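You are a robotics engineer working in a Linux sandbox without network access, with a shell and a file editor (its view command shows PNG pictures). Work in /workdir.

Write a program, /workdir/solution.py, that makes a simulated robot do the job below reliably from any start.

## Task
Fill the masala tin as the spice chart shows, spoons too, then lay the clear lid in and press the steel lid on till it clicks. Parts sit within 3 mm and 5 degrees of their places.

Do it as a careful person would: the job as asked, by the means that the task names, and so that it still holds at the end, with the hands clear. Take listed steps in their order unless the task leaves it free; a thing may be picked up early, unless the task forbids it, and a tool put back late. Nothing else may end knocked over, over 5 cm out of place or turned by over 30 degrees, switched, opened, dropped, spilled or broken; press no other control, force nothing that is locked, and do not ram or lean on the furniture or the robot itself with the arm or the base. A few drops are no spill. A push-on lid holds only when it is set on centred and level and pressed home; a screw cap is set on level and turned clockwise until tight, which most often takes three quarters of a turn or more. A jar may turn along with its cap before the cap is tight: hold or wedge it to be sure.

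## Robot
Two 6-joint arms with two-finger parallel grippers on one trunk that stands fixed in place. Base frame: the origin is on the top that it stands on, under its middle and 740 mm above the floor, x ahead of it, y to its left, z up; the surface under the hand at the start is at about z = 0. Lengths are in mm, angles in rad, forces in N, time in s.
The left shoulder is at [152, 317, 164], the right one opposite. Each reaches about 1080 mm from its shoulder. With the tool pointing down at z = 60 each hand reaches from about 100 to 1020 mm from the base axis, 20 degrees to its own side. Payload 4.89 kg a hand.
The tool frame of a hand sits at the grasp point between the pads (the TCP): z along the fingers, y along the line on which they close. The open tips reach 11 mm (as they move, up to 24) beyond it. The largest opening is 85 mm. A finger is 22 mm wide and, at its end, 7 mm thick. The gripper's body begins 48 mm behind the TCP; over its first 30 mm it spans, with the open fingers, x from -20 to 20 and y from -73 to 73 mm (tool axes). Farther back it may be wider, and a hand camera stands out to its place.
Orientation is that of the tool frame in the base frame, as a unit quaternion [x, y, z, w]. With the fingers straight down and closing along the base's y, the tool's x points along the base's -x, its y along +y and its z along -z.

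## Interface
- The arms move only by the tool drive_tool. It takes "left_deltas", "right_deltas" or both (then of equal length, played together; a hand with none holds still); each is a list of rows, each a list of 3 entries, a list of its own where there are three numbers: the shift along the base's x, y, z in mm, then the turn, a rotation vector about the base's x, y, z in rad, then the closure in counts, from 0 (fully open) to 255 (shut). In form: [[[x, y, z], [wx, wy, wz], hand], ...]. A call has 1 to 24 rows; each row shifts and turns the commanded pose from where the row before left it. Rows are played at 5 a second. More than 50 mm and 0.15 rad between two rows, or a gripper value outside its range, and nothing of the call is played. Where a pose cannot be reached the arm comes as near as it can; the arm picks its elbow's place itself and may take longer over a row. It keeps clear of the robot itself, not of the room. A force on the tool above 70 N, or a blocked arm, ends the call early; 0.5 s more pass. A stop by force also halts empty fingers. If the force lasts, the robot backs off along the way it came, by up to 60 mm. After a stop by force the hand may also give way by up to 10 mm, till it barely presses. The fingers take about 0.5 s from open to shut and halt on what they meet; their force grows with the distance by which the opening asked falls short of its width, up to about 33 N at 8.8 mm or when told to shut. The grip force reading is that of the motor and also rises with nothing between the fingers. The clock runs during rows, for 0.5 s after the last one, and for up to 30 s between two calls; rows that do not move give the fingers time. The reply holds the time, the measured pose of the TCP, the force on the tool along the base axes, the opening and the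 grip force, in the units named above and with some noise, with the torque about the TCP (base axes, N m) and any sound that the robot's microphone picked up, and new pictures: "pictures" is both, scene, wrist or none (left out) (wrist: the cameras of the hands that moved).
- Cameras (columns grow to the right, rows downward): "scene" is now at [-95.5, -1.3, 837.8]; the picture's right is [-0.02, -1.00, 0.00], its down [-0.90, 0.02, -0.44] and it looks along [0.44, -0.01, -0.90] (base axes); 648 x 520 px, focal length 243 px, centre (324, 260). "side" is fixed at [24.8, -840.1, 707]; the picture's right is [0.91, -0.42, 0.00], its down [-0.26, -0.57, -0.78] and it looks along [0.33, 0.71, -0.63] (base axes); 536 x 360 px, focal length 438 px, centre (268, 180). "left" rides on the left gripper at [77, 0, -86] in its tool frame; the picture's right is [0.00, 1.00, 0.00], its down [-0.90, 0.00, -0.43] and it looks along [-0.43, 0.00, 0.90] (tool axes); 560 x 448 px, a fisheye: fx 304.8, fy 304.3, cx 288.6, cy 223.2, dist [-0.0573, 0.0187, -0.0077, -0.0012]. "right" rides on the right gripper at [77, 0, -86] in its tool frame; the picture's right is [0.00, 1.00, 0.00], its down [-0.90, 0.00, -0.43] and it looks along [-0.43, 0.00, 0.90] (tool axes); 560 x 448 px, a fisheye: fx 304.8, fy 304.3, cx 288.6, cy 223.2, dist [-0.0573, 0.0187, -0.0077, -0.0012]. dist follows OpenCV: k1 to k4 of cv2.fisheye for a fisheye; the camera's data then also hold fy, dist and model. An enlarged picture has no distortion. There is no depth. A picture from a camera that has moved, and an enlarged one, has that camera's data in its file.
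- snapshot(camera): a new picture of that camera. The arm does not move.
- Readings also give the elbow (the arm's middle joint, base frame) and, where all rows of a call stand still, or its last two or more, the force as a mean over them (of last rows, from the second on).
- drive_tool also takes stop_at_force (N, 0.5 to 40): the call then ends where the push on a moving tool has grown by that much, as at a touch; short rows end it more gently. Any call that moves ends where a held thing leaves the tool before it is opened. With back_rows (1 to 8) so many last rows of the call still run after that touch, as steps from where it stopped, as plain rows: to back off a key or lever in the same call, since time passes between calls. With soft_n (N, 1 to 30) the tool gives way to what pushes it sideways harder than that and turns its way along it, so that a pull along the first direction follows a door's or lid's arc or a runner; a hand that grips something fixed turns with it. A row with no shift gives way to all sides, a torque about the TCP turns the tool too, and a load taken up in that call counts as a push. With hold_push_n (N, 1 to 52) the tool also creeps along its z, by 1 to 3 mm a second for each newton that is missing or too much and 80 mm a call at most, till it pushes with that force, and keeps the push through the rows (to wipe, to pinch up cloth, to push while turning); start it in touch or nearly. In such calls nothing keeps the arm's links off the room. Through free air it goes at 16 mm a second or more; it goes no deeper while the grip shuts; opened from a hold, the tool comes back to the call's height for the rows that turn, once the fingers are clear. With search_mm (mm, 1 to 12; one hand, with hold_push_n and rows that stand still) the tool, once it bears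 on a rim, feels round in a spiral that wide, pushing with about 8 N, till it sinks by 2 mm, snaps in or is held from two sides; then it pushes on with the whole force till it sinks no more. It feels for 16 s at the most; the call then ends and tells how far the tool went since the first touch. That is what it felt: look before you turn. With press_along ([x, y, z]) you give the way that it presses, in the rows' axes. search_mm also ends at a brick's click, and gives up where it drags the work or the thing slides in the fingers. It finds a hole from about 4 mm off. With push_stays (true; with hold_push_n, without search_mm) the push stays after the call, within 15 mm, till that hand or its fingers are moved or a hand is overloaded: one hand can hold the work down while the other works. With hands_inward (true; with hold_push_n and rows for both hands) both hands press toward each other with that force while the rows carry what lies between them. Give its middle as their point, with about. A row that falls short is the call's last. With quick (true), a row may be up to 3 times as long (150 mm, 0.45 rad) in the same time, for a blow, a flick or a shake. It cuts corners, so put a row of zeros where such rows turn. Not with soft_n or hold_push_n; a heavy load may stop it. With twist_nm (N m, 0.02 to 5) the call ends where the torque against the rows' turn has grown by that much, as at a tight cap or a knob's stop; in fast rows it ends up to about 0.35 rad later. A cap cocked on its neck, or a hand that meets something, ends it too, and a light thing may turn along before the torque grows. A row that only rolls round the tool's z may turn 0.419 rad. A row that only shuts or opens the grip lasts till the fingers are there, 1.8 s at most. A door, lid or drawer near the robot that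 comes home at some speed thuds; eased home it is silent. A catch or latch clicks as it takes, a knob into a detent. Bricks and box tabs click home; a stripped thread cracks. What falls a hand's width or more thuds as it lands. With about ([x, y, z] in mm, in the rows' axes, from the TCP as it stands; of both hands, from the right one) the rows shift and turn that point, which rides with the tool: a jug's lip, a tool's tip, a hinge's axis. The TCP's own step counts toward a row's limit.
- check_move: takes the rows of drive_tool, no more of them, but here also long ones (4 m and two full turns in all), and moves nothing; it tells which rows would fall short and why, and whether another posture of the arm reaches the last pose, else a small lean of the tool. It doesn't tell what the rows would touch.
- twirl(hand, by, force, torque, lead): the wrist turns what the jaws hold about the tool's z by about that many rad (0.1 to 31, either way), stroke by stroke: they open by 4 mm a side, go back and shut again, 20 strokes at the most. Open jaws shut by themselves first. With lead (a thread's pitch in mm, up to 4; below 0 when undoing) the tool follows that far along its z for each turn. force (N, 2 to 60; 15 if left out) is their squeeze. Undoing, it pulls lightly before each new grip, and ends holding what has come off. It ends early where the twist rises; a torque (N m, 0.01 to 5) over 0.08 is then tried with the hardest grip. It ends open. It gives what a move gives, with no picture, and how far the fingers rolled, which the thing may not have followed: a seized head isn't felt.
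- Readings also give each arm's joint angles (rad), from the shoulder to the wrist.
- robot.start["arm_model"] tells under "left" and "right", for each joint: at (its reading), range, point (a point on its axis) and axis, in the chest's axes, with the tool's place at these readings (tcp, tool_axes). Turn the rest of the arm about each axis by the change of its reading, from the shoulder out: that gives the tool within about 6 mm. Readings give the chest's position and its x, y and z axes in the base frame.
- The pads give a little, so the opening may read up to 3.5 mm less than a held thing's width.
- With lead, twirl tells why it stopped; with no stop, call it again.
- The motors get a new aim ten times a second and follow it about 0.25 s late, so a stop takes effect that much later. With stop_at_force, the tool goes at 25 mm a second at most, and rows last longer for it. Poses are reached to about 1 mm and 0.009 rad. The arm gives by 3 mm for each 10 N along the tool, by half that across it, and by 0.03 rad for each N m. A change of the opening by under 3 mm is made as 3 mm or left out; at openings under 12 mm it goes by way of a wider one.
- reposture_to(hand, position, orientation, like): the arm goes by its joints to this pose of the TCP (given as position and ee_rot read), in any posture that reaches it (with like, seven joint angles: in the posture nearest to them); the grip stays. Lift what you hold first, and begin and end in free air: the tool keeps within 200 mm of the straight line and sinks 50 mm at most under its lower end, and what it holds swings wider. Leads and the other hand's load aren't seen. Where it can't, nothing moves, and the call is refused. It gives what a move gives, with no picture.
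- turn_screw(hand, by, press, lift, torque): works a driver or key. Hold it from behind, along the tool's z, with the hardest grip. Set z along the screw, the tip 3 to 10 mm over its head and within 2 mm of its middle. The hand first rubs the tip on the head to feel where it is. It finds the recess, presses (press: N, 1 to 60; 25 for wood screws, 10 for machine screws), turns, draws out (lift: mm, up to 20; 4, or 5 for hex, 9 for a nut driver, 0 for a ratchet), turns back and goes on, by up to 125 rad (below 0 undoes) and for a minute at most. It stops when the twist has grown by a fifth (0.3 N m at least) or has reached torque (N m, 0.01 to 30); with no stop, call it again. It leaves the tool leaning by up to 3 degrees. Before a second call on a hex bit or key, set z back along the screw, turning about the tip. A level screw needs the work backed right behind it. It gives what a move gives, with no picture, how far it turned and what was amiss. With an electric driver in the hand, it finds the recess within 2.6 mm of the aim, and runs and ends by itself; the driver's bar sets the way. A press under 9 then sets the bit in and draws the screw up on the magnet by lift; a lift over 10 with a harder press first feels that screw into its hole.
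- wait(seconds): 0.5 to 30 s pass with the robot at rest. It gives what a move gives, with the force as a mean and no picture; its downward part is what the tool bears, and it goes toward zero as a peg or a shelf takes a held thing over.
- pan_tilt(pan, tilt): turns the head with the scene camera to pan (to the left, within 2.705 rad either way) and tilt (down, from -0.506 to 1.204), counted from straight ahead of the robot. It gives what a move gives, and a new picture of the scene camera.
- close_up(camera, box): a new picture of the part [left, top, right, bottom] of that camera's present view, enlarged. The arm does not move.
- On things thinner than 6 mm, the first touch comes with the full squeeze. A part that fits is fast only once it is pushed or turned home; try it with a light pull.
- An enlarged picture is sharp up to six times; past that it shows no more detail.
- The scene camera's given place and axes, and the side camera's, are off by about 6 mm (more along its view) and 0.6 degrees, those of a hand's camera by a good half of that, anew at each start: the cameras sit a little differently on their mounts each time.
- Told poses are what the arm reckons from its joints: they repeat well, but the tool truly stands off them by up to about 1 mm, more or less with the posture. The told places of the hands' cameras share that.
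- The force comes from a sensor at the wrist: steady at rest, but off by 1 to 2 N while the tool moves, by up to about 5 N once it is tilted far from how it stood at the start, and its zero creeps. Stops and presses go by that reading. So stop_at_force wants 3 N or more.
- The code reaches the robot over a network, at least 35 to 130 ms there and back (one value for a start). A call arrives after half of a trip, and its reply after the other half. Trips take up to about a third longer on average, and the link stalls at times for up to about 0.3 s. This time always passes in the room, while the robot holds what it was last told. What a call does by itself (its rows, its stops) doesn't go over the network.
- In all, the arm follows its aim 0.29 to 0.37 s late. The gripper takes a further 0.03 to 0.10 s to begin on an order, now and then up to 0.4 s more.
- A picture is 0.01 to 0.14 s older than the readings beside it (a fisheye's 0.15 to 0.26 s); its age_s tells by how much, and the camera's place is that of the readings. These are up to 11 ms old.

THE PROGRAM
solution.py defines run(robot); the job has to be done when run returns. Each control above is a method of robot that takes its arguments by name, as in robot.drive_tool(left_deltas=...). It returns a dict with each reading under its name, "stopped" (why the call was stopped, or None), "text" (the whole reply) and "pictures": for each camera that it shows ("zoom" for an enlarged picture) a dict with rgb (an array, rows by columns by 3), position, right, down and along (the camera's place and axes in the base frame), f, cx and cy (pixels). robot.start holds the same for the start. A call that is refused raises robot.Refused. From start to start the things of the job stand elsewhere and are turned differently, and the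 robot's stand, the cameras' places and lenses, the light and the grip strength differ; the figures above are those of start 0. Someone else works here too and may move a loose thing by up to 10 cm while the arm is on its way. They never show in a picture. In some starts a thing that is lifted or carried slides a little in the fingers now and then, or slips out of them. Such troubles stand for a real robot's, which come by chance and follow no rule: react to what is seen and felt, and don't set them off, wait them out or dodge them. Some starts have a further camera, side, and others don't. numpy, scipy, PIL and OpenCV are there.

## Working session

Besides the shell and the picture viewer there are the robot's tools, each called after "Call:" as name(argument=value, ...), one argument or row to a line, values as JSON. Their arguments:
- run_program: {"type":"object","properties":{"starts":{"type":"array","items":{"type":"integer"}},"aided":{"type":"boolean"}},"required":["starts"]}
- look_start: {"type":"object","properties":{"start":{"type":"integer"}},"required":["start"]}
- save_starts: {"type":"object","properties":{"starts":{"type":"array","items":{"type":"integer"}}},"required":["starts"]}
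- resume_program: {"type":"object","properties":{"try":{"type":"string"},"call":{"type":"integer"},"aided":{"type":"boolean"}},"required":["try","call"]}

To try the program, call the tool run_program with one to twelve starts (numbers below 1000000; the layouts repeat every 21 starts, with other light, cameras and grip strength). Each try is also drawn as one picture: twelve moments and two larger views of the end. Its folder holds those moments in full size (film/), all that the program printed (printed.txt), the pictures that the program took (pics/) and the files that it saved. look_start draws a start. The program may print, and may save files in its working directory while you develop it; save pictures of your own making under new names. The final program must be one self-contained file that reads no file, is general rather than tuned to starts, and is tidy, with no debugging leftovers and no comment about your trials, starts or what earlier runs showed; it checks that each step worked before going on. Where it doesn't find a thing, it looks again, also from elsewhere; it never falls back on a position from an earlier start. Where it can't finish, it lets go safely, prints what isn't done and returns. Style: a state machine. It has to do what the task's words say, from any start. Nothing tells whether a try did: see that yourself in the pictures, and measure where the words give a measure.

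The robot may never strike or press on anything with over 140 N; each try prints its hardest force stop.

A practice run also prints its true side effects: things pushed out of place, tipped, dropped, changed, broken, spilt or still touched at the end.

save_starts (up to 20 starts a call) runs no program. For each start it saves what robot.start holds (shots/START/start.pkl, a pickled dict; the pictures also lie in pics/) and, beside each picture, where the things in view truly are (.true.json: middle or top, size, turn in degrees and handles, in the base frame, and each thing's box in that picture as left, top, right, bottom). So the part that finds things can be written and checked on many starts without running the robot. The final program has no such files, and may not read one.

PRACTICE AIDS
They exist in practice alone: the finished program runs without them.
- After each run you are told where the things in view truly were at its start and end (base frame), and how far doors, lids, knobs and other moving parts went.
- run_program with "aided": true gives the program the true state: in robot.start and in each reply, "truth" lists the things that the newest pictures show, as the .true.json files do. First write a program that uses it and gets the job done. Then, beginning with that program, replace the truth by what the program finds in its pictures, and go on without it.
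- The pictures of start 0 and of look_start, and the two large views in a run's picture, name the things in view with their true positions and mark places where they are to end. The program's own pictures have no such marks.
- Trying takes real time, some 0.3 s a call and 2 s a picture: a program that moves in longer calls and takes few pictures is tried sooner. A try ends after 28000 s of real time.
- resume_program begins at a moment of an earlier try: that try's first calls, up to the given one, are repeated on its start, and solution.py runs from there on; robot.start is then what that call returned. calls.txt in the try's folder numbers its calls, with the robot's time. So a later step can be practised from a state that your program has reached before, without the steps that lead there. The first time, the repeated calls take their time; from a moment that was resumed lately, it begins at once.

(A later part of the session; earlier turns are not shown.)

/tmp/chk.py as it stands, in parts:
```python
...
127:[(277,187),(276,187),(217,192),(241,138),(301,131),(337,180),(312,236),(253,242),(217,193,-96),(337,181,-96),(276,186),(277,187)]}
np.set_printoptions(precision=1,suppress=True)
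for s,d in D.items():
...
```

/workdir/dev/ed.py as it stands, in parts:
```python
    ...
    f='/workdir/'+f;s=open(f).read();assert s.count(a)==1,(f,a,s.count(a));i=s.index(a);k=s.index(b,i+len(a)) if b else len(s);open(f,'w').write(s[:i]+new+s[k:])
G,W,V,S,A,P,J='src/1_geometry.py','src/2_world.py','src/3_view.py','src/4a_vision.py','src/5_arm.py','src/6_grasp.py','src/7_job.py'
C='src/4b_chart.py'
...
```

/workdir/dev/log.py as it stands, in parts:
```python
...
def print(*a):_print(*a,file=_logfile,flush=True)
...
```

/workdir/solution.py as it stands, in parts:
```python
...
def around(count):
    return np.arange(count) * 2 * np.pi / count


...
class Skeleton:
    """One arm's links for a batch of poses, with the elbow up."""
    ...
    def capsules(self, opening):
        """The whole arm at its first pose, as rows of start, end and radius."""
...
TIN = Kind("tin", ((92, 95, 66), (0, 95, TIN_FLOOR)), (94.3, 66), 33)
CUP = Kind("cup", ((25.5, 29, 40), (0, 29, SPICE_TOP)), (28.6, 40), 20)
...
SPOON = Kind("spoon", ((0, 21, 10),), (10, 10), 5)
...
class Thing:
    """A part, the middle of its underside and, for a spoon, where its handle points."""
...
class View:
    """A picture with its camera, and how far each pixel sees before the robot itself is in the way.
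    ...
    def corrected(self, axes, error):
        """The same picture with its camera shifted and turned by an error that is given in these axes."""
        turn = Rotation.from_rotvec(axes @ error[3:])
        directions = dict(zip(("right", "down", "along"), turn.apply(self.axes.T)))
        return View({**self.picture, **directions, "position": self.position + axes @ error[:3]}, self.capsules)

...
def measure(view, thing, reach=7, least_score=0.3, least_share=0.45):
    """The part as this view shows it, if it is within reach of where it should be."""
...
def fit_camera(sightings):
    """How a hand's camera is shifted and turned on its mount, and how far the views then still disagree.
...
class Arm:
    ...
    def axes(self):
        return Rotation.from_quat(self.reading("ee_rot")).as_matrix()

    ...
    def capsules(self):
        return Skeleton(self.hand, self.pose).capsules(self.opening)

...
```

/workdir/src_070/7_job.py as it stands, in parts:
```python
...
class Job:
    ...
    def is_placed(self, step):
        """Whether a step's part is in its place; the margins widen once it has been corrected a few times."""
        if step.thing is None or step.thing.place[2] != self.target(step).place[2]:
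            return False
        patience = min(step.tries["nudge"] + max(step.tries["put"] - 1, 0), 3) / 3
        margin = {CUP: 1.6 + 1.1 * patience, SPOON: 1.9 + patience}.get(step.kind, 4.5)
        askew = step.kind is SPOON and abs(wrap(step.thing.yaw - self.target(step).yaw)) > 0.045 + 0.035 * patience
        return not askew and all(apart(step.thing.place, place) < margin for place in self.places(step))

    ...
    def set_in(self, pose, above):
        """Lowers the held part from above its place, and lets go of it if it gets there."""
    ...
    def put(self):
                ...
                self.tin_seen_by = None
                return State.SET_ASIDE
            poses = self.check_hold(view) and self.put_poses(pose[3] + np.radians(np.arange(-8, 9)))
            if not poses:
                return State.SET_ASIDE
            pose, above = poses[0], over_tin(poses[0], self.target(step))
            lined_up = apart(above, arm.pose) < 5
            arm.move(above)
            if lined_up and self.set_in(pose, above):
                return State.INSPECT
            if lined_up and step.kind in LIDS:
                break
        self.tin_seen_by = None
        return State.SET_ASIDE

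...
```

Call:
run_program(
  starts=[128,129,130,131,132,133,134,135,136,137,138,139],
)

```text
start 128: the program ran to its end; ended at 604 s after 413 calls; force stops 0; side effects: none; picture: runs/073_start128/film.png
truly, at the start (base frame, mm): masala tin middle [293.0, 140.0, 33.0], turned -101.0 degrees; salt cup middle [298.0, -62.0, 20.0], turned -100.0 degrees; turmeric cup middle [429.0, -82.0, 20.0], turned 62.0 degrees; mustard cup middle [465.0, 570.0, 20.0], turned -35.0 degrees; coriander cup middle [109.0, 280.0, 20.0], turned -41.0 degrees; chilli cup middle [553.0, 457.0, 20.0], turned 115.0 degrees; cardamom cup middle [428.0, 36.0, 20.0], turned -141.0 degrees; cumin cup middle [192.0, -31.0, 20.0], turned -10.0 degrees; spice spoon middle [477.0, 200.0, 5.0], turned 28.0 degrees; spice spoon middle [352.0, 588.0, 5.0], turned 171.0 degrees; clear inner lid middle [329.0, 421.0, 9.0], turned -109.0 degrees; masala tin lid middle [176.0, -214.0, 18.0], turned 147.0 degrees; masala tin leaflet middle [695.0, 326.0, 133.0], turned -104.0 degrees; spice chart middle [570.0, -189.0, 133.0], turned -99.0 degrees
truly, at the end (base frame, mm): masala tin middle [293.0, 140.0, 33.0], turned -100.0 degrees; salt cup middle [294.0, 140.0, 24.0], turned -85.0 degrees; turmeric cup middle [233.0, 152.0, 24.0], turned -172.0 degrees; mustard cup middle [254.0, 94.0, 24.0], turned -33.0 degrees; coriander cup middle [313.0, 83.0, 24.0], turned -42.0 degrees; chilli cup middle [353.0, 128.0, 24.0], turned 98.0 degrees; cardamom cup middle [333.0, 186.0, 24.0], turned 131.0 degrees; cumin cup middle [274.0, 198.0, 24.0], turned -37.0 degrees; spice spoon middle [353.0, 129.0, 33.0], turned -100.0 degrees; spice spoon middle [232.0,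 151.0, 33.0], turned -101.0 degrees; clear inner lid middle [294.0, 140.0, 53.0], turned -168.0 degrees; masala tin lid middle [293.0, 140.0, 72.0], turned 175.0 degrees
The tin is filled and closed.

start 129: the program ran to its end; ended at 539 s after 376 calls; force stops 0; side effects: none; picture: runs/073_start129/film.png
truly, at the start (base frame, mm): masala tin middle [331.0, 136.0, 33.0], turned 171.0 degrees; salt cup middle [368.0, -52.0, 20.0], turned -60.0 degrees; turmeric cup middle [136.0, 87.0, 20.0], turned 75.0 degrees; mustard cup middle [513.0, 319.0, 20.0], turned 83.0 degrees; coriander cup middle [180.0, 245.0, 20.0], turned 160.0 degrees; chilli cup middle [298.0, 338.0, 20.0], turned -19.0 degrees; cardamom cup middle [251.0, -29.0, 20.0], turned -134.0 degrees; cumin cup middle [114.0, 3.0, 20.0], turned -112.0 degrees; spice spoon middle [528.0, 449.0, 5.0], turned 25.0 degrees; spice spoon middle [440.0, 314.0, 5.0], turned -160.0 degrees; clear inner lid middle [330.0, 583.0, 9.0], turned 9.0 degrees; masala tin lid middle [141.0, -189.0, 18.0], turned 172.0 degrees; spice chart middle [592.0, -114.0, 133.0], turned -110.0 degrees; masala tin leaflet middle [683.0, 342.0, 133.0], turned -103.0 degrees
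truly, at the end (base frame, mm): masala tin middle [331.0, 137.0, 33.0], turned 171.0 degrees; salt cup middle [332.0, 138.0, 24.0], turned -42.0 degrees; turmeric cup middle [271.0, 149.0, 24.0], turned 121.0 degrees; mustard cup middle [292.0, 91.0, 24.0], turned 121.0 degrees; coriander cup middle [351.0, 80.0, 24.0], turned 146.0 degrees; chilli cup middle [391.0, 126.0, 24.0], turned -29.0 degrees; cardamom cup middle [372.0, 183.0, 24.0], turned -152.0 degrees; cumin cup middle [311.0, 195.0, 24.0], turned -63.0 degrees; spice spoon middle [271.0, 150.0, 33.0], turned -101.0 degrees; spice spoon middle [391.0, 125.0, 33.0], turned -101.0 degrees; clear inner lid middle [332.0, 137.0, 53.0], turned -74.0 degrees; masala tin lid middle [331.0, 137.0, 72.0], turned -176.0 degrees
The tin is filled and closed.

start 130: the program ran to its end; ended at 675 s after 484 calls; force stops 0; side effects: none; picture: runs/073_start130/film.png
truly, at the start (base frame, mm): masala tin middle [301.0, -101.0, 33.0], turned -97.0 degrees; salt cup middle [460.0, -239.0, 20.0], turned -72.0 degrees; turmeric cup middle [75.0, -132.0, 20.0], turned -169.0 degrees; mustard cup middle [524.0, 183.0, 20.0], turned -78.0 degrees; coriander cup middle [280.0, 106.0, 20.0], turned 109.0 degrees; chilli cup middle [131.0, 18.0, 20.0], turned -52.0 degrees; cardamom cup middle [84.0, -262.0, 20.0], turned -175.0 degrees; cumin cup middle [463.0, -86.0, 20.0], turned 122.0 degrees; spice spoon middle [375.0, 125.0, 5.0], turned 14.0 degrees; spice spoon middle [470.0, 321.0, 5.0], turned 68.0 degrees; clear inner lid middle [313.0, 323.0, 9.0], turned -93.0 degrees; masala tin lid middle [272.0, -481.0, 18.0], turned -31.0 degrees; spice chart middle [628.0, -311.0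, 133.0], turned -95.0 degrees; masala tin leaflet middle [675.0, 82.0, 133.0], turned -99.0 degrees
truly, at the end (base frame, mm): masala tin middle [303.0, -102.0, 33.0], turned -96.0 degrees; salt cup middle [303.0, -102.0, 24.0], turned -45.0 degrees; turmeric cup middle [243.0, -97.0, 24.0], turned 111.0 degrees; mustard cup middle [266.0, -151.0, 24.0], turned 177.0 degrees; coriander cup middle [327.0, -158.0, 24.0], turned 91.0 degrees; chilli cup middle [363.0, -110.0, 24.0], turned -91.0 degrees; cardamom cup middle [339.0, -54.0, 24.0], turned -146.0 degrees; cumin cup middle [278.0, -47.0, 24.0], turned 17.0 degrees; spice spoon middle [364.0, -109.0, 33.0], turned -96.0 degrees; spice spoon middle [243.0, -95.0, 33.0], turned -96.0 degrees; clear inner lid middle [302.0, -102.0, 53.0], turned -148.0 degrees; masala tin lid middle [303.0, -102.0, 72.0], turned 43.0 degrees; spice chart middle [628.0, -311.0, 133.0], turned -95.0 degrees
put: stopped in row 5 (left hand): the held thing left the tool; the commanded pose is now the measured one
put: stopped in row 4 (left hand): the held thing left the tool; the commanded pose is now the measured one
set_aside: stopped in row 4 (right hand): the held thing left the tool; the commanded pose is now the measured one
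The tin is filled and closed.

start 131: the program ran to its end; ended at 577 s after 385 calls; force stops 0; side effects: none; picture: runs/073_start131/film.png
truly, at the start (base frame, mm): masala tin middle [290.0, -43.0, 33.0], turned -86.0 degrees; salt cup middle [157.0, -217.0, 20.0], turned -146.0 degrees; turmeric cup middle [483.0, -339.0, 20.0], turned 112.0 degrees; mustard cup middle [95.0, -77.0, 20.0], turned 0.0 degrees; coriander cup middle [278.0, 169.0, 20.0], turned 123.0 degrees; chilli cup middle [481.0, 276.0, 20.0], turned -88.0 degrees; cardamom cup middle [373.0, -224.0, 20.0], turned -79.0 degrees; cumin cup middle [486.0, -172.0, 20.0], turned 144.0 degrees; spice spoon middle [442.0, -40.0, 5.0], turned 99.0 degrees; spice spoon middle [450.0, 213.0, 5.0], turned -5.0 degrees; clear inner lid middle [290.0, 345.0, 9.0], turned 65.0 degrees; masala tin lid middle [296.0, -487.0, 18.0], turned -7.0 degrees; masala tin leaflet middle [640.0, 213.0, 133.0], turned -89.0 degrees; spice chart middle [650.0, -177.0, 133.0], turned -91.0 degrees
truly, at the end (base frame, mm): masala tin middle [291.0, -44.0, 33.0], turned -85.0 degrees; salt cup middle [291.0, -44.0, 24.0], turned -127.0 degrees; turmeric cup middle [230.0, -45.0, 24.0], turned 104.0 degrees; mustard cup middle [262.0, -96.0, 24.0], turned -48.0 degrees; coriander cup middle [322.0, -96.0, 24.0], turned 104.0 degrees; chilli cup middle [352.0, -43.0, 24.0], turned -74.0 degrees; cardamom cup middle [321.0, 9.0, 24.0], turned -49.0 degrees; cumin cup middle [260.0, 8.0, 24.0], turned -124.0 degrees; spice spoon middle [352.0, -43.0, 33.0], turned -90.0 degrees; spice spoon middle [231.0, -44.0, 33.0], turned -90.0 degrees; clear inner lid middle [291.0, -43.0,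 53.0], turned -47.0 degrees; masala tin lid middle [291.0, -44.0, 72.0], turned 81.0 degrees
The tin is filled and closed.

start 132: the program ran to its end; ended at 613 s after 416 calls; force stops 0; side effects: none; picture: runs/073_start132/film.png
truly, at the start (base frame, mm): masala tin middle [331.0, -83.0, 33.0], turned -83.0 degrees; salt cup middle [544.0, -323.0, 20.0], turned 146.0 degrees; turmeric cup middle [173.0, -221.0, 20.0], turned -150.0 degrees; mustard cup middle [513.0, 76.0, 20.0], turned -97.0 degrees; coriander cup middle [499.0, -58.0, 20.0], turned -69.0 degrees; chilli cup middle [283.0, 96.0, 20.0], turned -71.0 degrees; cardamom cup middle [395.0, -272.0, 20.0], turned 29.0 degrees; cumin cup middle [510.0, -177.0, 20.0], turned -173.0 degrees; spice spoon middle [390.0, 257.0, 5.0], turned -92.0 degrees; spice spoon middle [380.0, 67.0, 5.0], turned -85.0 degrees; clear inner lid middle [255.0, 258.0, 9.0], turned -88.0 degrees; masala tin lid middle [370.0, -473.0, 18.0], turned 20.0 degrees; masala tin leaflet middle [650.0, 196.0, 133.0], turned -82.0 degrees; spice chart middle [721.0, -186.0, 133.0], turned -81.0 degrees
truly, at the end (base frame, mm): masala tin middle [333.0, -84.0, 33.0], turned -82.0 degrees; salt cup middle [333.0, -84.0, 24.0], turned -178.0 degrees; turmeric cup middle [273.0, -93.0, 24.0], turned 178.0 degrees; mustard cup middle [311.0, -140.0, 24.0], turned -176.0 degrees; coriander cup middle [371.0, -130.0, 24.0], turned -134.0 degrees; chilli cup middle [392.0, -76.0, 24.0], turned -13.0 degrees; cardamom cup middle [354.0, -27.0, 24.0], turned -78.0 degrees; cumin cup middle [295.0, -36.0, 24.0], turned 107.0 degrees; spice spoon middle [273.0, -92.0, 33.0], turned -82.0 degrees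; spice spoon middle [392.0, -76.0, 33.0], turned -82.0 degrees; clear inner lid middle [332.0, -84.0, 53.0], turned -128.0 degrees; masala tin lid middle [333.0, -84.0, 72.0], turned 89.0 degrees
The tin is filled and closed.

start 133: the program ran to its end; ended at 866 s after 569 calls; force stops 0; side effects: none; picture: runs/073_start133/film.png
truly, at the start (base frame, mm): masala tin middle [299.0, 49.0, 33.0], turned -95.0 degrees; salt cup middle [401.0, -116.0, 20.0], turned 27.0 degrees; turmeric cup middle [130.0, -31.0, 20.0], turned -118.0 degrees; mustard cup middle [441.0, 328.0, 20.0], turned 73.0 degrees; coriander cup middle [345.0, 292.0, 20.0], turned 177.0 degrees; chilli cup middle [490.0, 4.0, 20.0], turned -156.0 degrees; cardamom cup middle [203.0, 281.0, 20.0], turned -121.0 degrees; cumin cup middle [442.0, -280.0, 20.0], turned 46.0 degrees; spice spoon middle [446.0, 88.0, 5.0], turned -114.0 degrees; spice spoon middle [428.0, 429.0, 5.0], turned -91.0 degrees; clear inner lid middle [261.0, 479.0, 9.0], turned -119.0 degrees; masala tin lid middle [193.0, -239.0, 18.0], turned 21.0 degrees; spice chart middle [639.0, -151.0, 133.0], turned -95.0 degrees; masala tin leaflet middle [660.0, 272.0, 133.0], turned -96.0 degrees
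truly, at the end (base frame, mm): masala tin middle [300.0, 50.0, 33.0], turned -95.0 degrees; salt cup middle [299.0, 51.0, 24.0], turned 52.0 degrees; turmeric cup middle [239.0, 54.0, 24.0], turned -95.0 degrees; mustard cup middle [265.0, 0.0, 24.0], turned 113.0 degrees; coriander cup middle [327.0, -4.0, 24.0], turned 127.0 degrees; chilli cup middle [360.0, 46.0, 24.0], turned -154.0 degrees; cardamom cup middle [332.0, 101.0, 24.0], turned -82.0 degrees; cumin cup middle [272.0, 104.0, 24.0], turned -17.0 degrees; spice spoon middle [359.0, 47.0, 33.0], turned -94.0 degrees; spice spoon middle [239.0, 55.0, 33.0], turned -94.0 degrees; clear inner lid middle [299.0, 50.0, 53.0], turned 163.0 degrees; masala tin lid middle [300.0, 50.0, 72.0], turned 33.0 degrees
put: stopped in row 8 (right hand): the held thing left the tool; the commanded pose is now the measured one
put: stopped in row 6 (left hand): the held thing left the tool; the commanded pose is now the measured one
grasp: stopped in row 4 (left hand): the held thing left the tool; the commanded pose is now the measured one
The tin is filled and closed.

start 134: the program ran to its end; ended at 782 s after 547 calls; force stops 0; side effects: none; picture: runs/073_start134/film.png
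truly, at the start (base frame, mm): masala tin middle [266.0, 82.0, 33.0], turned -105.0 degrees; salt cup middle [385.0, -144.0, 20.0], turned 12.0 degrees; turmeric cup middle [103.0, 158.0, 20.0], turned -51.0 degrees; mustard cup middle [404.0, 278.0, 20.0], turned -102.0 degrees; coriander cup middle [442.0, 159.0, 20.0], turned 14.0 degrees; chilli cup middle [131.0, 291.0, 20.0], turned -55.0 degrees; cardamom cup middle [442.0, 38.0, 20.0], turned -109.0 degrees; cumin cup middle [293.0, -82.0, 20.0], turned 179.0 degrees; spice spoon middle [433.0, -35.0, 5.0], turned -47.0 degrees; spice spoon middle [510.0, 403.0, 5.0], turned -122.0 degrees; clear inner lid middle [362.0, 490.0, 9.0], turned -61.0 degrees; masala tin lid middle [46.0, -204.0, 18.0], turned -10.0 degrees; spice chart middle [567.0, -133.0, 133.0], turned -102.0 degrees; masala tin leaflet middle [678.0, 250.0, 133.0], turned -106.0 degrees
truly, at the end (base frame, mm): masala tin middle [268.0, 82.0, 33.0], turned -105.0 degrees; salt cup middle [268.0, 82.0, 24.0], turned 44.0 degrees; turmeric cup middle [209.0, 95.0, 24.0], turned -28.0 degrees; mustard cup middle [227.0, 38.0, 24.0], turned -67.0 degrees; coriander cup middle [285.0, 24.0, 24.0], turned -26.0 degrees; chilli cup middle [327.0, 67.0, 24.0], turned -11.0 degrees; cardamom cup middle [310.0, 125.0, 24.0], turned 145.0 degrees; cumin cup middle [251.0, 140.0, 24.0], turned -142.0 degrees; spice spoon middle [327.0, 69.0, 33.0], turned -103.0 degrees; spice spoon middle [207.0, 94.0, 33.0], turned -104.0 degrees; clear inner lid middle [268.0, 82.0, 53.0], turned -139.0 degrees; masala tin lid middle [268.0, 82.0, 72.0], turned 2.0 degrees
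put: stopped in row 24 (left hand): the held thing left the tool; the commanded pose is now the measured one
put: stopped in row 9 (left hand): the held thing left the tool; the commanded pose is now the measured one
put: stopped in row 18 (left hand): the held thing left the tool; the commanded pose is now the measured one
set_aside: stopped in row 9 (right hand): the held thing left the tool; the commanded pose is now the measured one
The tin is filled and closed.

start 135: the program ran to its end; ended at 608 s after 401 calls; force stops 0; side effects: none; picture: runs/073_start135/film.png
truly, at the start (base frame, mm): masala tin middle [276.0, 108.0, 33.0], turned -92.0 degrees; salt cup middle [432.0, -108.0, 20.0], turned 103.0 degrees; turmeric cup middle [101.0, 4.0, 20.0], turned 42.0 degrees; mustard cup middle [346.0, 258.0, 20.0], turned -136.0 degrees; coriander cup middle [432.0, 86.0, 20.0], turned -45.0 degrees; chilli cup middle [150.0, 269.0, 20.0], turned -124.0 degrees; cardamom cup middle [255.0, -62.0, 20.0], turned -117.0 degrees; cumin cup middle [420.0, -10.0, 20.0], turned 112.0 degrees; spice spoon middle [427.0, 210.0, 5.0], turned 100.0 degrees; spice spoon middle [434.0, 426.0, 5.0], turned -16.0 degrees; clear inner lid middle [254.0, 419.0, 9.0], turned 93.0 degrees; masala tin lid middle [154.0, -241.0, 18.0], turned 94.0 degrees; masala tin leaflet middle [642.0, 368.0, 133.0], turned -89.0 degrees; spice chart middle [596.0, -30.0, 133.0], turned -97.0 degrees
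truly, at the end (base frame, mm): masala tin middle [276.0, 108.0, 33.0], turned -92.0 degrees; salt cup middle [276.0, 108.0, 24.0], turned 124.0 degrees; turmeric cup middle [216.0, 109.0, 24.0], turned 14.0 degrees; mustard cup middle [244.0, 56.0, 24.0], turned -106.0 degrees; coriander cup middle [305.0, 54.0, 24.0], turned -53.0 degrees; chilli cup middle [337.0, 106.0, 24.0], turned -35.0 degrees; cardamom cup middle [308.0, 159.0, 24.0], turned -26.0 degrees; cumin cup middle [248.0, 160.0, 24.0], turned 72.0 degrees; spice spoon middle [337.0, 107.0, 33.0], turned -91.0 degrees; spice spoon middle [216.0, 111.0, 33.0], turned -91.0 degrees; clear inner lid middle [277.0, 108.0, 53.0], turned 33.0 degrees; masala tin lid middle [276.0, 108.0, 72.0], turned 113.0 degrees; masala tin leaflet middle [642.0, 368.0, 133.0], turned -89.0 degrees
The tin is filled and closed.

start 136: the program ran to its end; ended at 876 s after 604 calls; force stops 0; side effects: none; picture: runs/073_start136/film.png
truly, at the start (base frame, mm): masala tin middle [294.0, 186.0, 33.0], turned -94.0 degrees; salt cup middle [451.0, -55.0, 20.0], turned -132.0 degrees; turmeric cup middle [211.0, 24.0, 20.0], turned -84.0 degrees; mustard cup middle [30.0, 263.0, 20.0], turned -58.0 degrees; coriander cup middle [132.0, 142.0, 20.0], turned -78.0 degrees; chilli cup middle [375.0, 339.0, 20.0], turned -152.0 degrees; cardamom cup middle [475.0, 235.0, 20.0], turned -153.0 degrees; cumin cup middle [325.0, 13.0, 20.0], turned 77.0 degrees; spice spoon middle [153.0, 323.0, 5.0], turned -175.0 degrees; spice spoon middle [457.0, 431.0, 5.0], turned -117.0 degrees; clear inner lid middle [297.0, 555.0, 9.0], turned 82.0 degrees; masala tin lid middle [180.0, -216.0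, 18.0], turned -155.0 degrees; spice chart middle [619.0, -42.0, 133.0], turned -93.0 degrees; masala tin leaflet middle [655.0, 418.0, 133.0], turned -92.0 degrees
truly, at the end (base frame, mm): masala tin middle [296.0, 185.0, 33.0], turned -94.0 degrees; salt cup middle [296.0, 186.0, 24.0], turned -137.0 degrees; turmeric cup middle [236.0, 188.0, 24.0], turned -47.0 degrees; mustard cup middle [263.0, 134.0, 24.0], turned -43.0 degrees; coriander cup middle [323.0, 131.0, 24.0], turned 85.0 degrees; chilli cup middle [356.0, 182.0, 24.0], turned -134.0 degrees; cardamom cup middle [328.0, 235.0, 24.0], turned 102.0 degrees; cumin cup middle [268.0, 239.0, 24.0], turned 104.0 degrees; spice spoon middle [357.0, 182.0, 33.0], turned -93.0 degrees; spice spoon middle [234.0, 187.0, 33.0], turned -94.0 degrees; clear inner lid middle [295.0, 184.0, 53.0], turned 5.0 degrees; masala tin lid middle [296.0, 185.0, 72.0], turned -168.0 degrees; masala tin leaflet middle [655.0, 418.0, 133.0], turned -92.0 degrees
put: stopped in row 5 (left hand): the held thing left the tool; the commanded pose is now the measured one
put: stopped in row 9 (left hand): the held thing left the tool; the commanded pose is now the measured one
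grasp: stopped in row 4 (left hand): the held thing left the tool; the commanded pose is now the measured one
put: stopped in row 10 (left hand): the held thing left the tool; the commanded pose is now the measured one
The tin is filled and closed.

start 137: the program ran to its end; ended at 723 s after 508 calls; force stops 0; side effects: none; picture: runs/073_start137/film.png
truly, at the start (base frame, mm): masala tin middle [207.0, 93.0, 33.0], turned -125.0 degrees; salt cup middle [72.0, -249.0, 20.0], turned 15.0 degrees; turmeric cup middle [-17.0, 147.0, 20.0], turned -14.0 degrees; mustard cup middle [547.0, 282.0, 20.0], turned -37.0 degrees; coriander cup middle [462.0, 132.0, 20.0], turned -126.0 degrees; chilli cup middle [351.0, 202.0, 20.0], turned 130.0 degrees; cardamom cup middle [174.0, -133.0, 20.0], turned -160.0 degrees; cumin cup middle [378.0, 82.0, 20.0], turned -129.0 degrees; spice spoon middle [44.0, 223.0, 5.0], turned -168.0 degrees; spice spoon middle [474.0, 353.0, 5.0], turned 161.0 degrees; clear inner lid middle [252.0, 396.0, 9.0], turned -43.0 degrees; masala tin lid middle [-94.0, -188.0, 18.0], turned -131.0 degrees; masala tin leaflet middle [659.0, 90.0, 133.0], turned -124.0 degrees; spice chart middle [400.0, -255.0, 133.0], turned -118.0 degrees
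truly, at the end (base frame, mm): masala tin middle [212.0, -3.0, 33.0], turned -125.0 degrees; salt cup middle [212.0, -3.0, 24.0], turned 152.0 degrees; turmeric cup middle [161.0, 29.0, 24.0], turned 16.0 degrees; mustard cup middle [158.0, -31.0, 24.0], turned -17.0 degrees; coriander cup middle [209.0, -63.0, 24.0], turned -176.0 degrees; chilli cup middle [263.0, -36.0, 24.0], turned 126.0 degrees; cardamom cup middle [266.0, 25.0, 24.0], turned 158.0 degrees; cumin cup middle [215.0, 57.0, 24.0], turned -116.0 degrees; spice spoon middle [264.0, -36.0, 33.0], turned -123.0 degrees; spice spoon middle [161.0, 30.0, 33.0], turned -123.0 degrees; clear inner lid middle [212.0, -3.0, 53.0], turned -112.0 degrees; masala tin lid middle [212.0, -3.0, 72.0], turned -174.0 degrees; spice chart middle [400.0, -255.0, 133.0], turned -118.0 degrees
calibrate: the tin did not stay in its place for the calibration
put: stopped in row 18 (left hand): the held thing left the tool; the commanded pose is now the measured one
The tin is filled and closed.

start 138: the program ran to its end; ended at 641 s after 421 calls; force stops 0; side effects: none; picture: runs/073_start138/film.png
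truly, at the start (base frame, mm): masala tin middle [264.0, 148.0, 33.0], turned -87.0 degrees; salt cup middle [358.0, -104.0, 20.0], turned 36.0 degrees; turmeric cup middle [125.0, -10.0, 20.0], turned 77.0 degrees; mustard cup middle [261.0, 375.0, 20.0], turned -180.0 degrees; coriander cup middle [85.0, 159.0, 20.0], turned 111.0 degrees; chilli cup middle [58.0, 283.0, 20.0], turned 78.0 degrees; cardamom cup middle [345.0, -7.0, 20.0], turned 107.0 degrees; cumin cup middle [431.0, 9.0, 20.0], turned 81.0 degrees; spice spoon middle [431.0, 253.0, 5.0], turned 22.0 degrees; spice spoon middle [420.0, 182.0, 5.0], turned 34.0 degrees; clear inner lid middle [301.0, 569.0, 9.0], turned 146.0 degrees; masala tin lid middle [162.0, -188.0, 18.0], turned 102.0 degrees; spice chart middle [609.0, 12.0, 133.0], turned -84.0 degrees; masala tin leaflet middle [566.0, 406.0, 133.0], turned -84.0 degrees
truly, at the end (base frame, mm): masala tin middle [265.0, 148.0, 33.0], turned -87.0 degrees; salt cup middle [265.0, 149.0, 24.0], turned 31.0 degrees; turmeric cup middle [205.0, 140.0, 24.0], turned 116.0 degrees; mustard cup middle [241.0, 91.0, 24.0], turned -140.0 degrees; coriander cup middle [302.0, 99.0, 24.0], turned 129.0 degrees; chilli cup middle [326.0, 154.0, 24.0], turned -87.0 degrees; cardamom cup middle [289.0, 203.0, 24.0], turned 46.0 degrees; cumin cup middle [229.0, 196.0, 24.0], turned 48.0 degrees; spice spoon middle [205.0, 141.0, 33.0], turned -84.0 degrees; spice spoon middle [326.0, 154.0, 33.0], turned -83.0 degrees; clear inner lid middle [265.0, 147.0, 53.0], turned 56.0 degrees; masala tin lid middle [265.0, 148.0, 72.0], turned 147.0 degrees; masala tin leaflet middle [566.0, 406.0, 133.0], turned -84.0 degrees
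The tin is filled and closed.

start 139: the program ran to its end; ended at 616 s after 420 calls; force stops 0; side effects: none; picture: runs/073_start139/film.png
truly, at the start (base frame, mm): masala tin middle [317.0, -99.0, 33.0], turned -70.0 degrees; salt cup middle [134.0, -209.0, 20.0], turned 91.0 degrees; turmeric cup middle [498.0, -136.0, 20.0], turned 74.0 degrees; mustard cup middle [335.0, 93.0, 20.0], turned -73.0 degrees; coriander cup middle [128.0, -113.0, 20.0], turned -62.0 degrees; chilli cup middle [213.0, 56.0, 20.0], turned 106.0 degrees; cardamom cup middle [482.0, -239.0, 20.0], turned 12.0 degrees; cumin cup middle [456.0, 29.0, 20.0], turned 136.0 degrees; spice spoon middle [295.0, 172.0, 5.0], turned -31.0 degrees; spice spoon middle [412.0, 161.0, 5.0], turned 75.0 degrees; clear inner lid middle [59.0, 174.0, 9.0], turned -72.0 degrees; masala tin lid middle [388.0, -482.0, 18.0], turned 169.0 degrees; spice chart middle [687.0, -163.0, 133.0], turned -79.0 degrees; masala tin leaflet middle [579.0, 290.0, 133.0], turned -79.0 degrees
truly, at the end (base frame, mm): masala tin middle [319.0, -99.0, 33.0], turned -70.0 degrees; salt cup middle [319.0, -98.0, 24.0], turned 133.0 degrees; turmeric cup middle [260.0, -115.0, 24.0], turned 56.0 degrees; mustard cup middle [303.0, -158.0, 24.0], turned -139.0 degrees; coriander cup middle [362.0, -141.0, 24.0], turned -142.0 degrees; chilli cup middle [377.0, -83.0, 24.0], turned 5.0 degrees; cardamom cup middle [335.0, -40.0, 24.0], turned -96.0 degrees; cumin cup middle [277.0, -56.0, 24.0], turned 106.0 degrees; spice spoon middle [261.0, -113.0, 33.0], turned -75.0 degrees; spice spoon middle [378.0, -82.0, 33.0], turned -74.0 degrees; clear inner lid middle [318.0, -99.0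, 53.0], turned -90.0 degrees; masala tin lid middle [319.0, -99.0, 72.0], turned -126.0 degrees; masala tin leaflet middle [579.0, 290.0, 133.0], turned -79.0 degrees
The tin is filled and closed.
```

```bash
cd /workdir && python3 - <<'E'
s=open('/tmp/chk.py').read()
a=s.index('D={');b=s.index('np.set_print')
D='''D={128:[(293,140),(294,140),(233,152),(254,94),(313,83),(353,128),(333,186),(274,198),(353,129,-100),(232,151,-101),(294,140),(293,140)],
129:[(331,137),(332,138),(271,149),(292,91),(351,80),(391,126),(372,183),(311,195),(271,150,-101),(391,125,-101),(332,137),(331,137)],
130:[(303,-102),(303,-102),(243,-97),(266,-151),(327,-158),(363,-110),(339,-54),(278,-47),(364,-109,-96),(243,-95,-96),(302,-102),(303,-102)],
131:[(291,-44),(291,-44),(230,-45),(262,-96),(322,-96),(352,-43),(321,9),(260,8),(352,-43,-90),(231,-44,-90),(291,-43),(291,-44)],
132:[(333,-84),(333,-84),(273,-93),(311,-140),(371,-130),(392,-76),(354,-27),(295,-36),(273,-92,-82),(392,-76,-82),(332,-84),(333,-84)],
133:[(300,50),(299,51),(239,54),(265,0),(327,-4),(360,46),(332,101),(272,104),(359,47,-94),(239,55,-94),(299,50),(300,50)],
134:[(268,82),(268,82),(209,95),(227,38),(285,24),(327,67),(310,125),(251,140),(327,69,-103),(207,94,-104),(268,82),(268,82)],
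135:[(276,108),(276,108),(216,109),(244,56),(305,54),(337,106),(308,159),(248,160),(337,107,-91),(216,111,-91),(277,108),(276,108)],
136:[(296,185),(296,186),(236,188),(263,134),(323,131),(356,182),(328,235),(268,239),(357,182,-93),(234,187,-94),(295,184),(296,185)],
137:[(212,-3),(212,-3),(161,29),(158,-31),(209,-63),(263,-36),(266,25),(215,57),(264,-36,-123),(161,30,-123),(212,-3),(212,-3)],
138:[(265,148),(265,149),(205,140),(241,91),(302,99),(326,154),(289,203),(229,196),(205,141,-84),(326,154,-83),(265,147),(265,148)],
139:[(319,-99),(319,-98),(260,-115),(303,-158),(362,-141),(377,-83),(335,-40),(277,-56),(261,-113,-75),(378,-82,-74),(318,-99),(319,-99)]}
'''
exec(s[:a]+D+s[b:])
E
ls runs/073_start129/pics | grep zoom
```

```text
128 salt 1.0 ring [0.7 0.4 0.8 0.7 1.  0.5] yaw -11.1 spoons [(0.9, 1.1), (1.7, 0.1)] lids 1.0 0.0
129 salt 1.4 ring [0.7 0.3 0.7 0.8 0.9 1.4] yaw -10.9 spoons [(1.7, -0.1), (0.8, -0.1)] lids 1.0 0.0
130 salt 0.0 ring [1.2 0.6 1.1 1.8 0.9 0.7] yaw -6.4 spoons [(0.9, 0.4), (0.2, 0.4)] lids 1.0 0.0
131 salt 0.0 ring [0.5 0.  1.  0.5 0.  0.5] yaw 0.8 spoons [(0.5, -0.8), (1.0, -0.8)] lids 1.0 0.0
132 salt 0.0 ring [1.4 1.2 0.4 0.3 0.8 1.1] yaw 8.8 spoons [(1.2, -0.8), (1.4, -0.8)] lids 1.0 0.0
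133 salt 1.4 ring [0.5 0.1 1.7 0.7 1.  1.4] yaw -3.5 spoons [(1.5, -0.5), (1.5, -0.5)] lids 1.0 0.0
134 salt 0.0 ring [0.8 0.1 0.7 1.2 0.1 0.9] yaw -13.6 spoons [(1.2, 0.6), (3.1, -0.4)] lids 0.0 0.0
135 salt 0.0 ring [0.6 0.8 0.6 0.9 1.4 0.5] yaw -1.7 spoons [(0.9, 0.7), (1.3, 0.7)] lids 1.0 0.0
136 salt 1.0 ring [0.4 0.6 0.2 0.4 0.4 1.2] yaw -2.9 spoons [(0.6, -0.1), (1.9, -1.1)] lids 1.4 0.0
137 salt 0.0 ring [0.4 0.5 0.3 0.6 0.5 0.3] yaw -32.7 spoons [(1.1, -0.3), (0.4, -0.3)] lids 0.0 0.0
138 salt 1.0 ring [1.5 0.9 1.4 0.9 0.5 0.6] yaw 6.8 spoons [(0.2, -0.8), (1.5, 0.2)] lids 1.0 0.0
139 salt 1.0 ring [0.5 0.8 0.7 0.6 0.8 0.7] yaw 15.0 spoons [(1.8, -0.0), (1.4, 1.0)] lids 1.0 0.0
014_zoom.json
014_zoom.png
```

Call:
look_start(
  start=129,
)

```text
time_s: 0.0
left_position: [366.5, 488.0, 325.6]
left_ee_rot: [0.0, 1.0, 0.0, 0.0]
left_force: [0.0, 0.0, 0.0]
left_wrist_torque: [0.0, 0.0, 0.0]
left_grip_width: 85.0
left_gripper_force: 0.1
left_joint angles: [-0.66, -0.508, 0.0, 1.997, 1.487, 1.571, -0.66]
left_elbow: [-99.0, 288.1, 534.9]
right_position: [560.6, -24.5, 268.8]
right_ee_rot: [0.0, 1.0, 0.0, 0.0]
right_force: [0.0, 0.0, 0.0]
right_wrist_torque: [0.0, 0.0, 0.0]
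right_grip_width: 85.0
right_gripper_force: 0.0
right_joint angles: [0.457, 0.325, 0.0, 1.389, 1.716, 1.571, 0.457]
right_elbow: [179.0, -354.2, 567.0]
chest position: [-0.0, 0.0, 163.9]
chest axes: [[1.0, 0.0, 0.0], [0.0, 1.0, 0.0], [0.0, 0.0, 1.0]]
head pan, tilt: [0.314, 1.168]
pictures: runs/074_start129/pics/000_scene.png, runs/074_start129/pics/000_right.png, runs/074_start129/pics/000_left.png, runs/074_start129/pics/000_side.png
```

View /workdir/runs/074_start129/pics/000_scene.png

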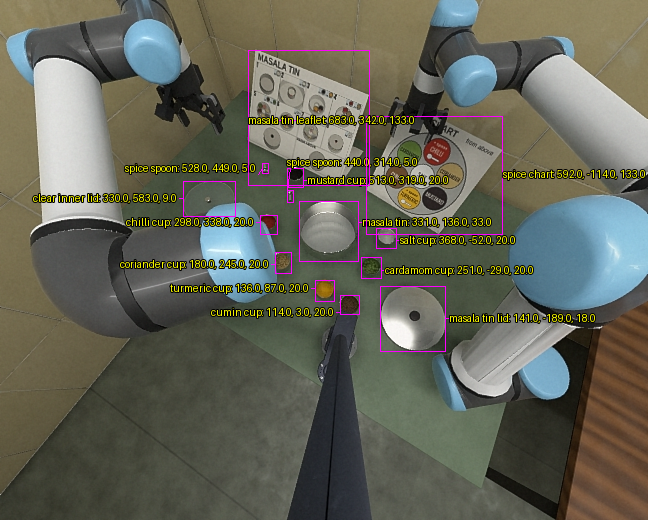

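View /workdir/runs/073_start129/pics/014_zoom.png

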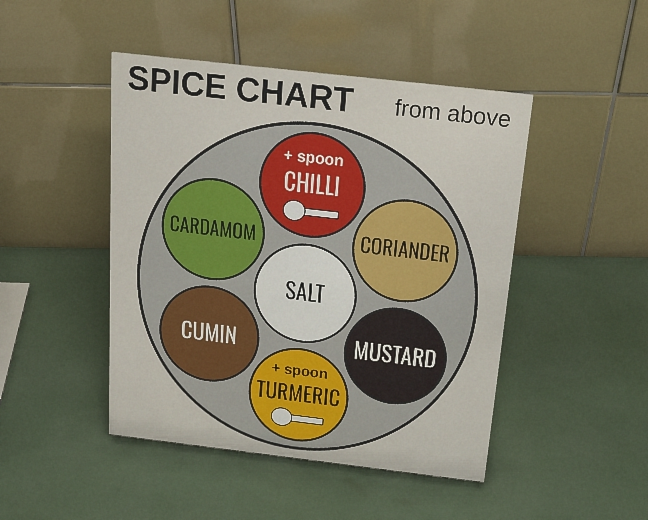

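```bash
cd /workdir && ls runs/073_start129/pics | grep png | head -20 | tr '\n' ' '; ls v | grep -i "leaf\|chart" | head; ls pics | head
```

```text
000_left.png 000_right.png 000_scene.png 000_side.png 001_scene.png 011_scene.png 012_scene.png 013_scene.png 014_zoom.png 015_scene.png 019_left.png 022_left.png 026_left.png 029_left.png 033_left.png 040_right.png 043_right.png 047_right.png 050_right.png 054_right.png leaf.png
```

```bash
cd /workdir && ls runs/073_start134/pics | grep png | tail -48 | tr '\n' ' '; cat runs/073_start134/pics/$(ls runs/073_start134/pics | grep json | tail -1); cat dev/t_94.py | head -50
```

```text
360_left.png 363_left.png 367_left.png 376_left.png 381_left.png 383_left.png 386_left.png 394_left.png 398_left.png 401_left.png 404_left.png 408_left.png 412_left.png 414_left.png 429_left.png 433_left.png 435_left.png 438_left.png 443_left.png 453_left.png 457_left.png 461_left.png 471_left.png 474_left.png 479_left.png 488_left.png 493_left.png 497_left.png 499_left.png 501_left.png 504_left.png 507_left.png 510_left.png 520_left.png 527_right.png 529_right.png 540_right.png 544_right.png 547_right.png 551_right.png 554_right.png 558_right.png 562_right.png 564_right.png 568_right.png 571_right.png 575_right.png 583_right.png {"position": [215.8, 28.6, 226.6], "right": [-0.707, 0.7072, 0.0004], "down": [0.6387, 0.6383, 0.4298], "along": [0.3038, 0.3041, -0.9029], "f": 304.8, "cx": 288.6, "cy": 223.2, "fy": 304.3, "dist": [-0.0573, 0.0187, -0.0077, -0.0012], "model": "fisheye", "age_s": 0.182}from sv import *
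np.set_printoptions(suppress=True,precision=1,linewidth=200)
class FR:
    def __init__(s,rd):s.start=rd
def job_at(run,k):
    d=pickle.loads(pickle.load(open(f'/workdir/runs/{run}/dumps.pkl','rb'))[k]);v=pickle.load(open(f'/workdir/runs/{run}/views.pkl','rb'))[3]
    j=Job(FR(v['readings']));w=j.world
    w.table=Table(*d['table']);w.boards=[Board(*b) for b in d['boards']];w.things=[Thing(K[t[0]],*t[1:]) for t in d['things']]
    j.steps=[Step(K[k],s,n,None if i is None else w.things[i],Counter(t)) for k,s,n,i,t in d['steps']];j.pattern_yaw=d['pattern']
    for a,x in zip(w.arms,d['arms']):a.closure,a.camera_error,a.rest,a.at_rest=x
    return j
if __name__=='__main__':
  j=job_at('064_start94',8);w=j.world;sh=np.array([254,228,0])-j.tin.place
  for t in [j.tin]+j.contents():t.place=t.place+sh
  print([(str(t),t.place) for t in w.things])
  sp=min(w.all(SPOON),key=lambda t:t.place[0])
  for arm,grip,pitch in product(w.arms,grips_to_shift(sp),LEANS):
    poses=grip.poses(arm,sp,pitch);hv=grip.hover(poses)
    room,own=(m.reshape(3,-1).min(0) for m in w.margins(arm,np.concatenate([poses,hv,shifted(poses,14*UP)]),grip.width+4,skip=[sp]))
    k=np.argmax(np.minimum(room,own))
    if min(room[k],own[k])>-25:print(arm.hand,grip.width,round(np.degrees(pitch)),poses[k],'room %.0f own %.0f'%(room[k],own[k]))
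```

```bash
cd /workdir && python3 - <<'E'
import cv2,numpy as np
r='runs/073_start134/pics/'
n='443_left 453_left 457_left 461_left 471_left 474_left 479_left 488_left 493_left 510_left 520_left 554_right'.split()
ims=[]
for k in n:
    im=cv2.imread(r+k+'.png')[20:380,100:480];cv2.putText(im,k,(5,20),0,0.6,(0,255,255),2);ims.append(im)
cv2.imwrite('v/s134.png',np.vstack([np.hstack(ims[i:i+4]) for i in (0,4,8)]))
E
```

```text
(no output)
```

View /workdir/v/s134.png

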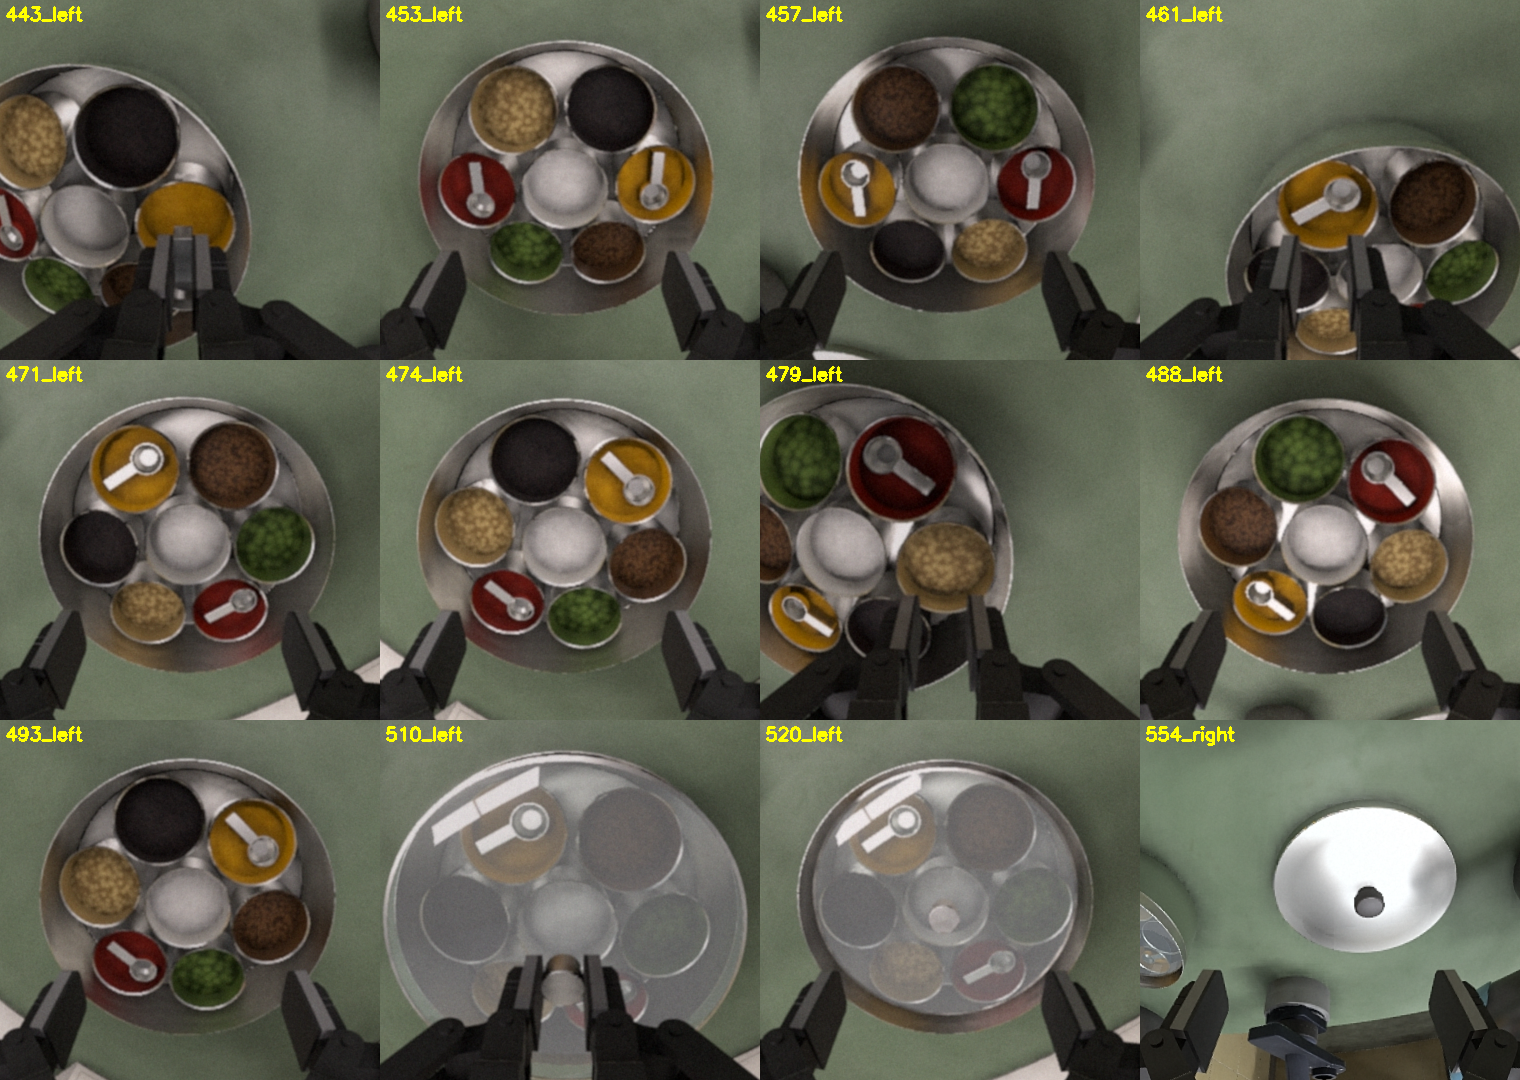

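```bash
cd /workdir && cat > dev/m134.py <<'E'
import sys,glob,json;sys.path.insert(0,'/workdir')
from solution import *
np.set_printoptions(suppress=True,precision=1,linewidth=200)
r='/workdir/runs/073_start134/pics/'
M=np.array([[0,1,0],[-.9029,0,-.4298],[-.4298,0,.9029]]).T
def load(f):
    d=json.load(open(f[:-4]+'.json'));d['rgb']=cv2.imread(f)[...,::-1].copy()
    v=View(d,[],12);axes=v.axes@M.T
    tcp=v.position-axes@[77,0,-86]
    pose=np.r_[tcp,np.arctan2(-axes[0,1],axes[1,1]),0]
    return View(d,Skeleton('left',pose).capsules(85),12),axes
tin=Thing(TIN,np.array([266.,82,0]));S=[]
for f in sorted(glob.glob(r+'*left.png'))[1:6]:
    v,a=load(f);t=measure(v,tin,35,least_score=.45)
    if t:S.append((v,a,t))
err,d=fit_camera(S);print(len(S),err,d)
for k in '471 474 488 493'.split():
    v,a=load(r+k+'_left.png');v=v.corrected(a,err)
    c=measure(v,Thing(TIN,np.array([268.,82,0]))).place
    cups=[measure(v,Thing(CUP,np.array([*p,4.]))) for p in [(327,67),(285,24),(227,38),(209,95),(251,140),(310,125)]]
    sp=measure(v,Thing(SPOON,np.array([207.,94,24]),np.radians(-104)))
    P=np.array([complex(*(t.place-c)[:2]) for t in cups]);Q=60.5*np.exp(-1j*around(6));g=np.angle((P*Q.conj()).sum());Q=Q*np.exp(1j*g)
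    s=complex(*(sp.place-c)[:2])
    print(k,'tin',c[:2],'spoon',sp.place[:2],'to place %.1f to cup %.1f'%(abs(s-Q[3]),abs(s-P[3])),'ring',np.abs(P-Q),'yaw %.1f'%np.degrees(g))
E
python3 dev/m134.py
```

```text
5 [ 1.6  3.   0.1  0.  -0.   0. ] 0.20604594137919463
471 tin [266.1  82.1] spoon [205.9  93.3] to place 3.4 to cup 2.4 ring [2.2 2.5 1.7 1.1 0.7 2.4] yaw -13.6
474 tin [266.5  81.4] spoon [206.2  95.2] to place 1.5 to cup 1.1 ring [1.6 1.4 0.8 1.  0.1 1.8] yaw -13.5
488 tin [266.6  80.9] spoon [203.6  91.6] to place 5.4 to cup 4.8 ring [0.8 0.7 0.6 0.8 0.7 1.1] yaw -13.5
493 tin [266.7  81.5] spoon [206.2  95.1] to place 1.8 to cup 1.2 ring [1.4 0.6 0.7 1.4 0.1 1.6] yaw -13.6
```

```bash
cd /workdir && sed -i 's/\[207.,94,24\]/[207.,94,28]/' dev/m134.py && python3 dev/m134.py
```

```text
5 [ 1.6  3.   0.1  0.  -0.   0. ] 0.20604594137919463
471 tin [266.1  82.1] spoon [206.   94.1] to place 2.6 to cup 1.7 ring [2.2 2.5 1.7 1.1 0.7 2.4] yaw -13.6
474 tin [266.5  81.4] spoon [206.  94.] to place 2.3 to cup 1.3 ring [1.6 1.4 0.8 1.  0.1 1.8] yaw -13.5
488 tin [266.6  80.9] spoon [206.5  93.9] to place 1.6 to cup 1.1 ring [0.8 0.7 0.6 0.8 0.7 1.1] yaw -13.5
493 tin [266.7  81.5] spoon [206.   93.9] to place 2.6 to cup 1.3 ring [1.4 0.6 0.7 1.4 0.1 1.6] yaw -13.6
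```

```bash
cd /workdir && python3 - <<'E'
p='src/7_job.py';s=open(p).read()
a='''max(step.tries["put"] - 1, 0), 3) / 3''';assert s.count(a)==1
s=s.replace(a,'''max(step.tries["set in"] - 1, 0), 3) / 3''')
a='''            if lined_up and self.set_in(pose, above):
''';assert s.count(a)==1
s=s.replace(a,a+'''                step.tries["set in"] += 1
''')
open(p,'w').write(s)
E
dev/build.sh final && diff dev/final_071.py solution.py; awk 'length>120' solution.py
```

```text
2299 solution.py
1707c1707
<         patience = min(step.tries["nudge"] + max(step.tries["put"] - 1, 0), 3) / 3
---
>         patience = min(step.tries["nudge"] + max(step.tries["set in"] - 1, 0), 3) / 3
2140a2141
>                 step.tries["set in"] += 1
```

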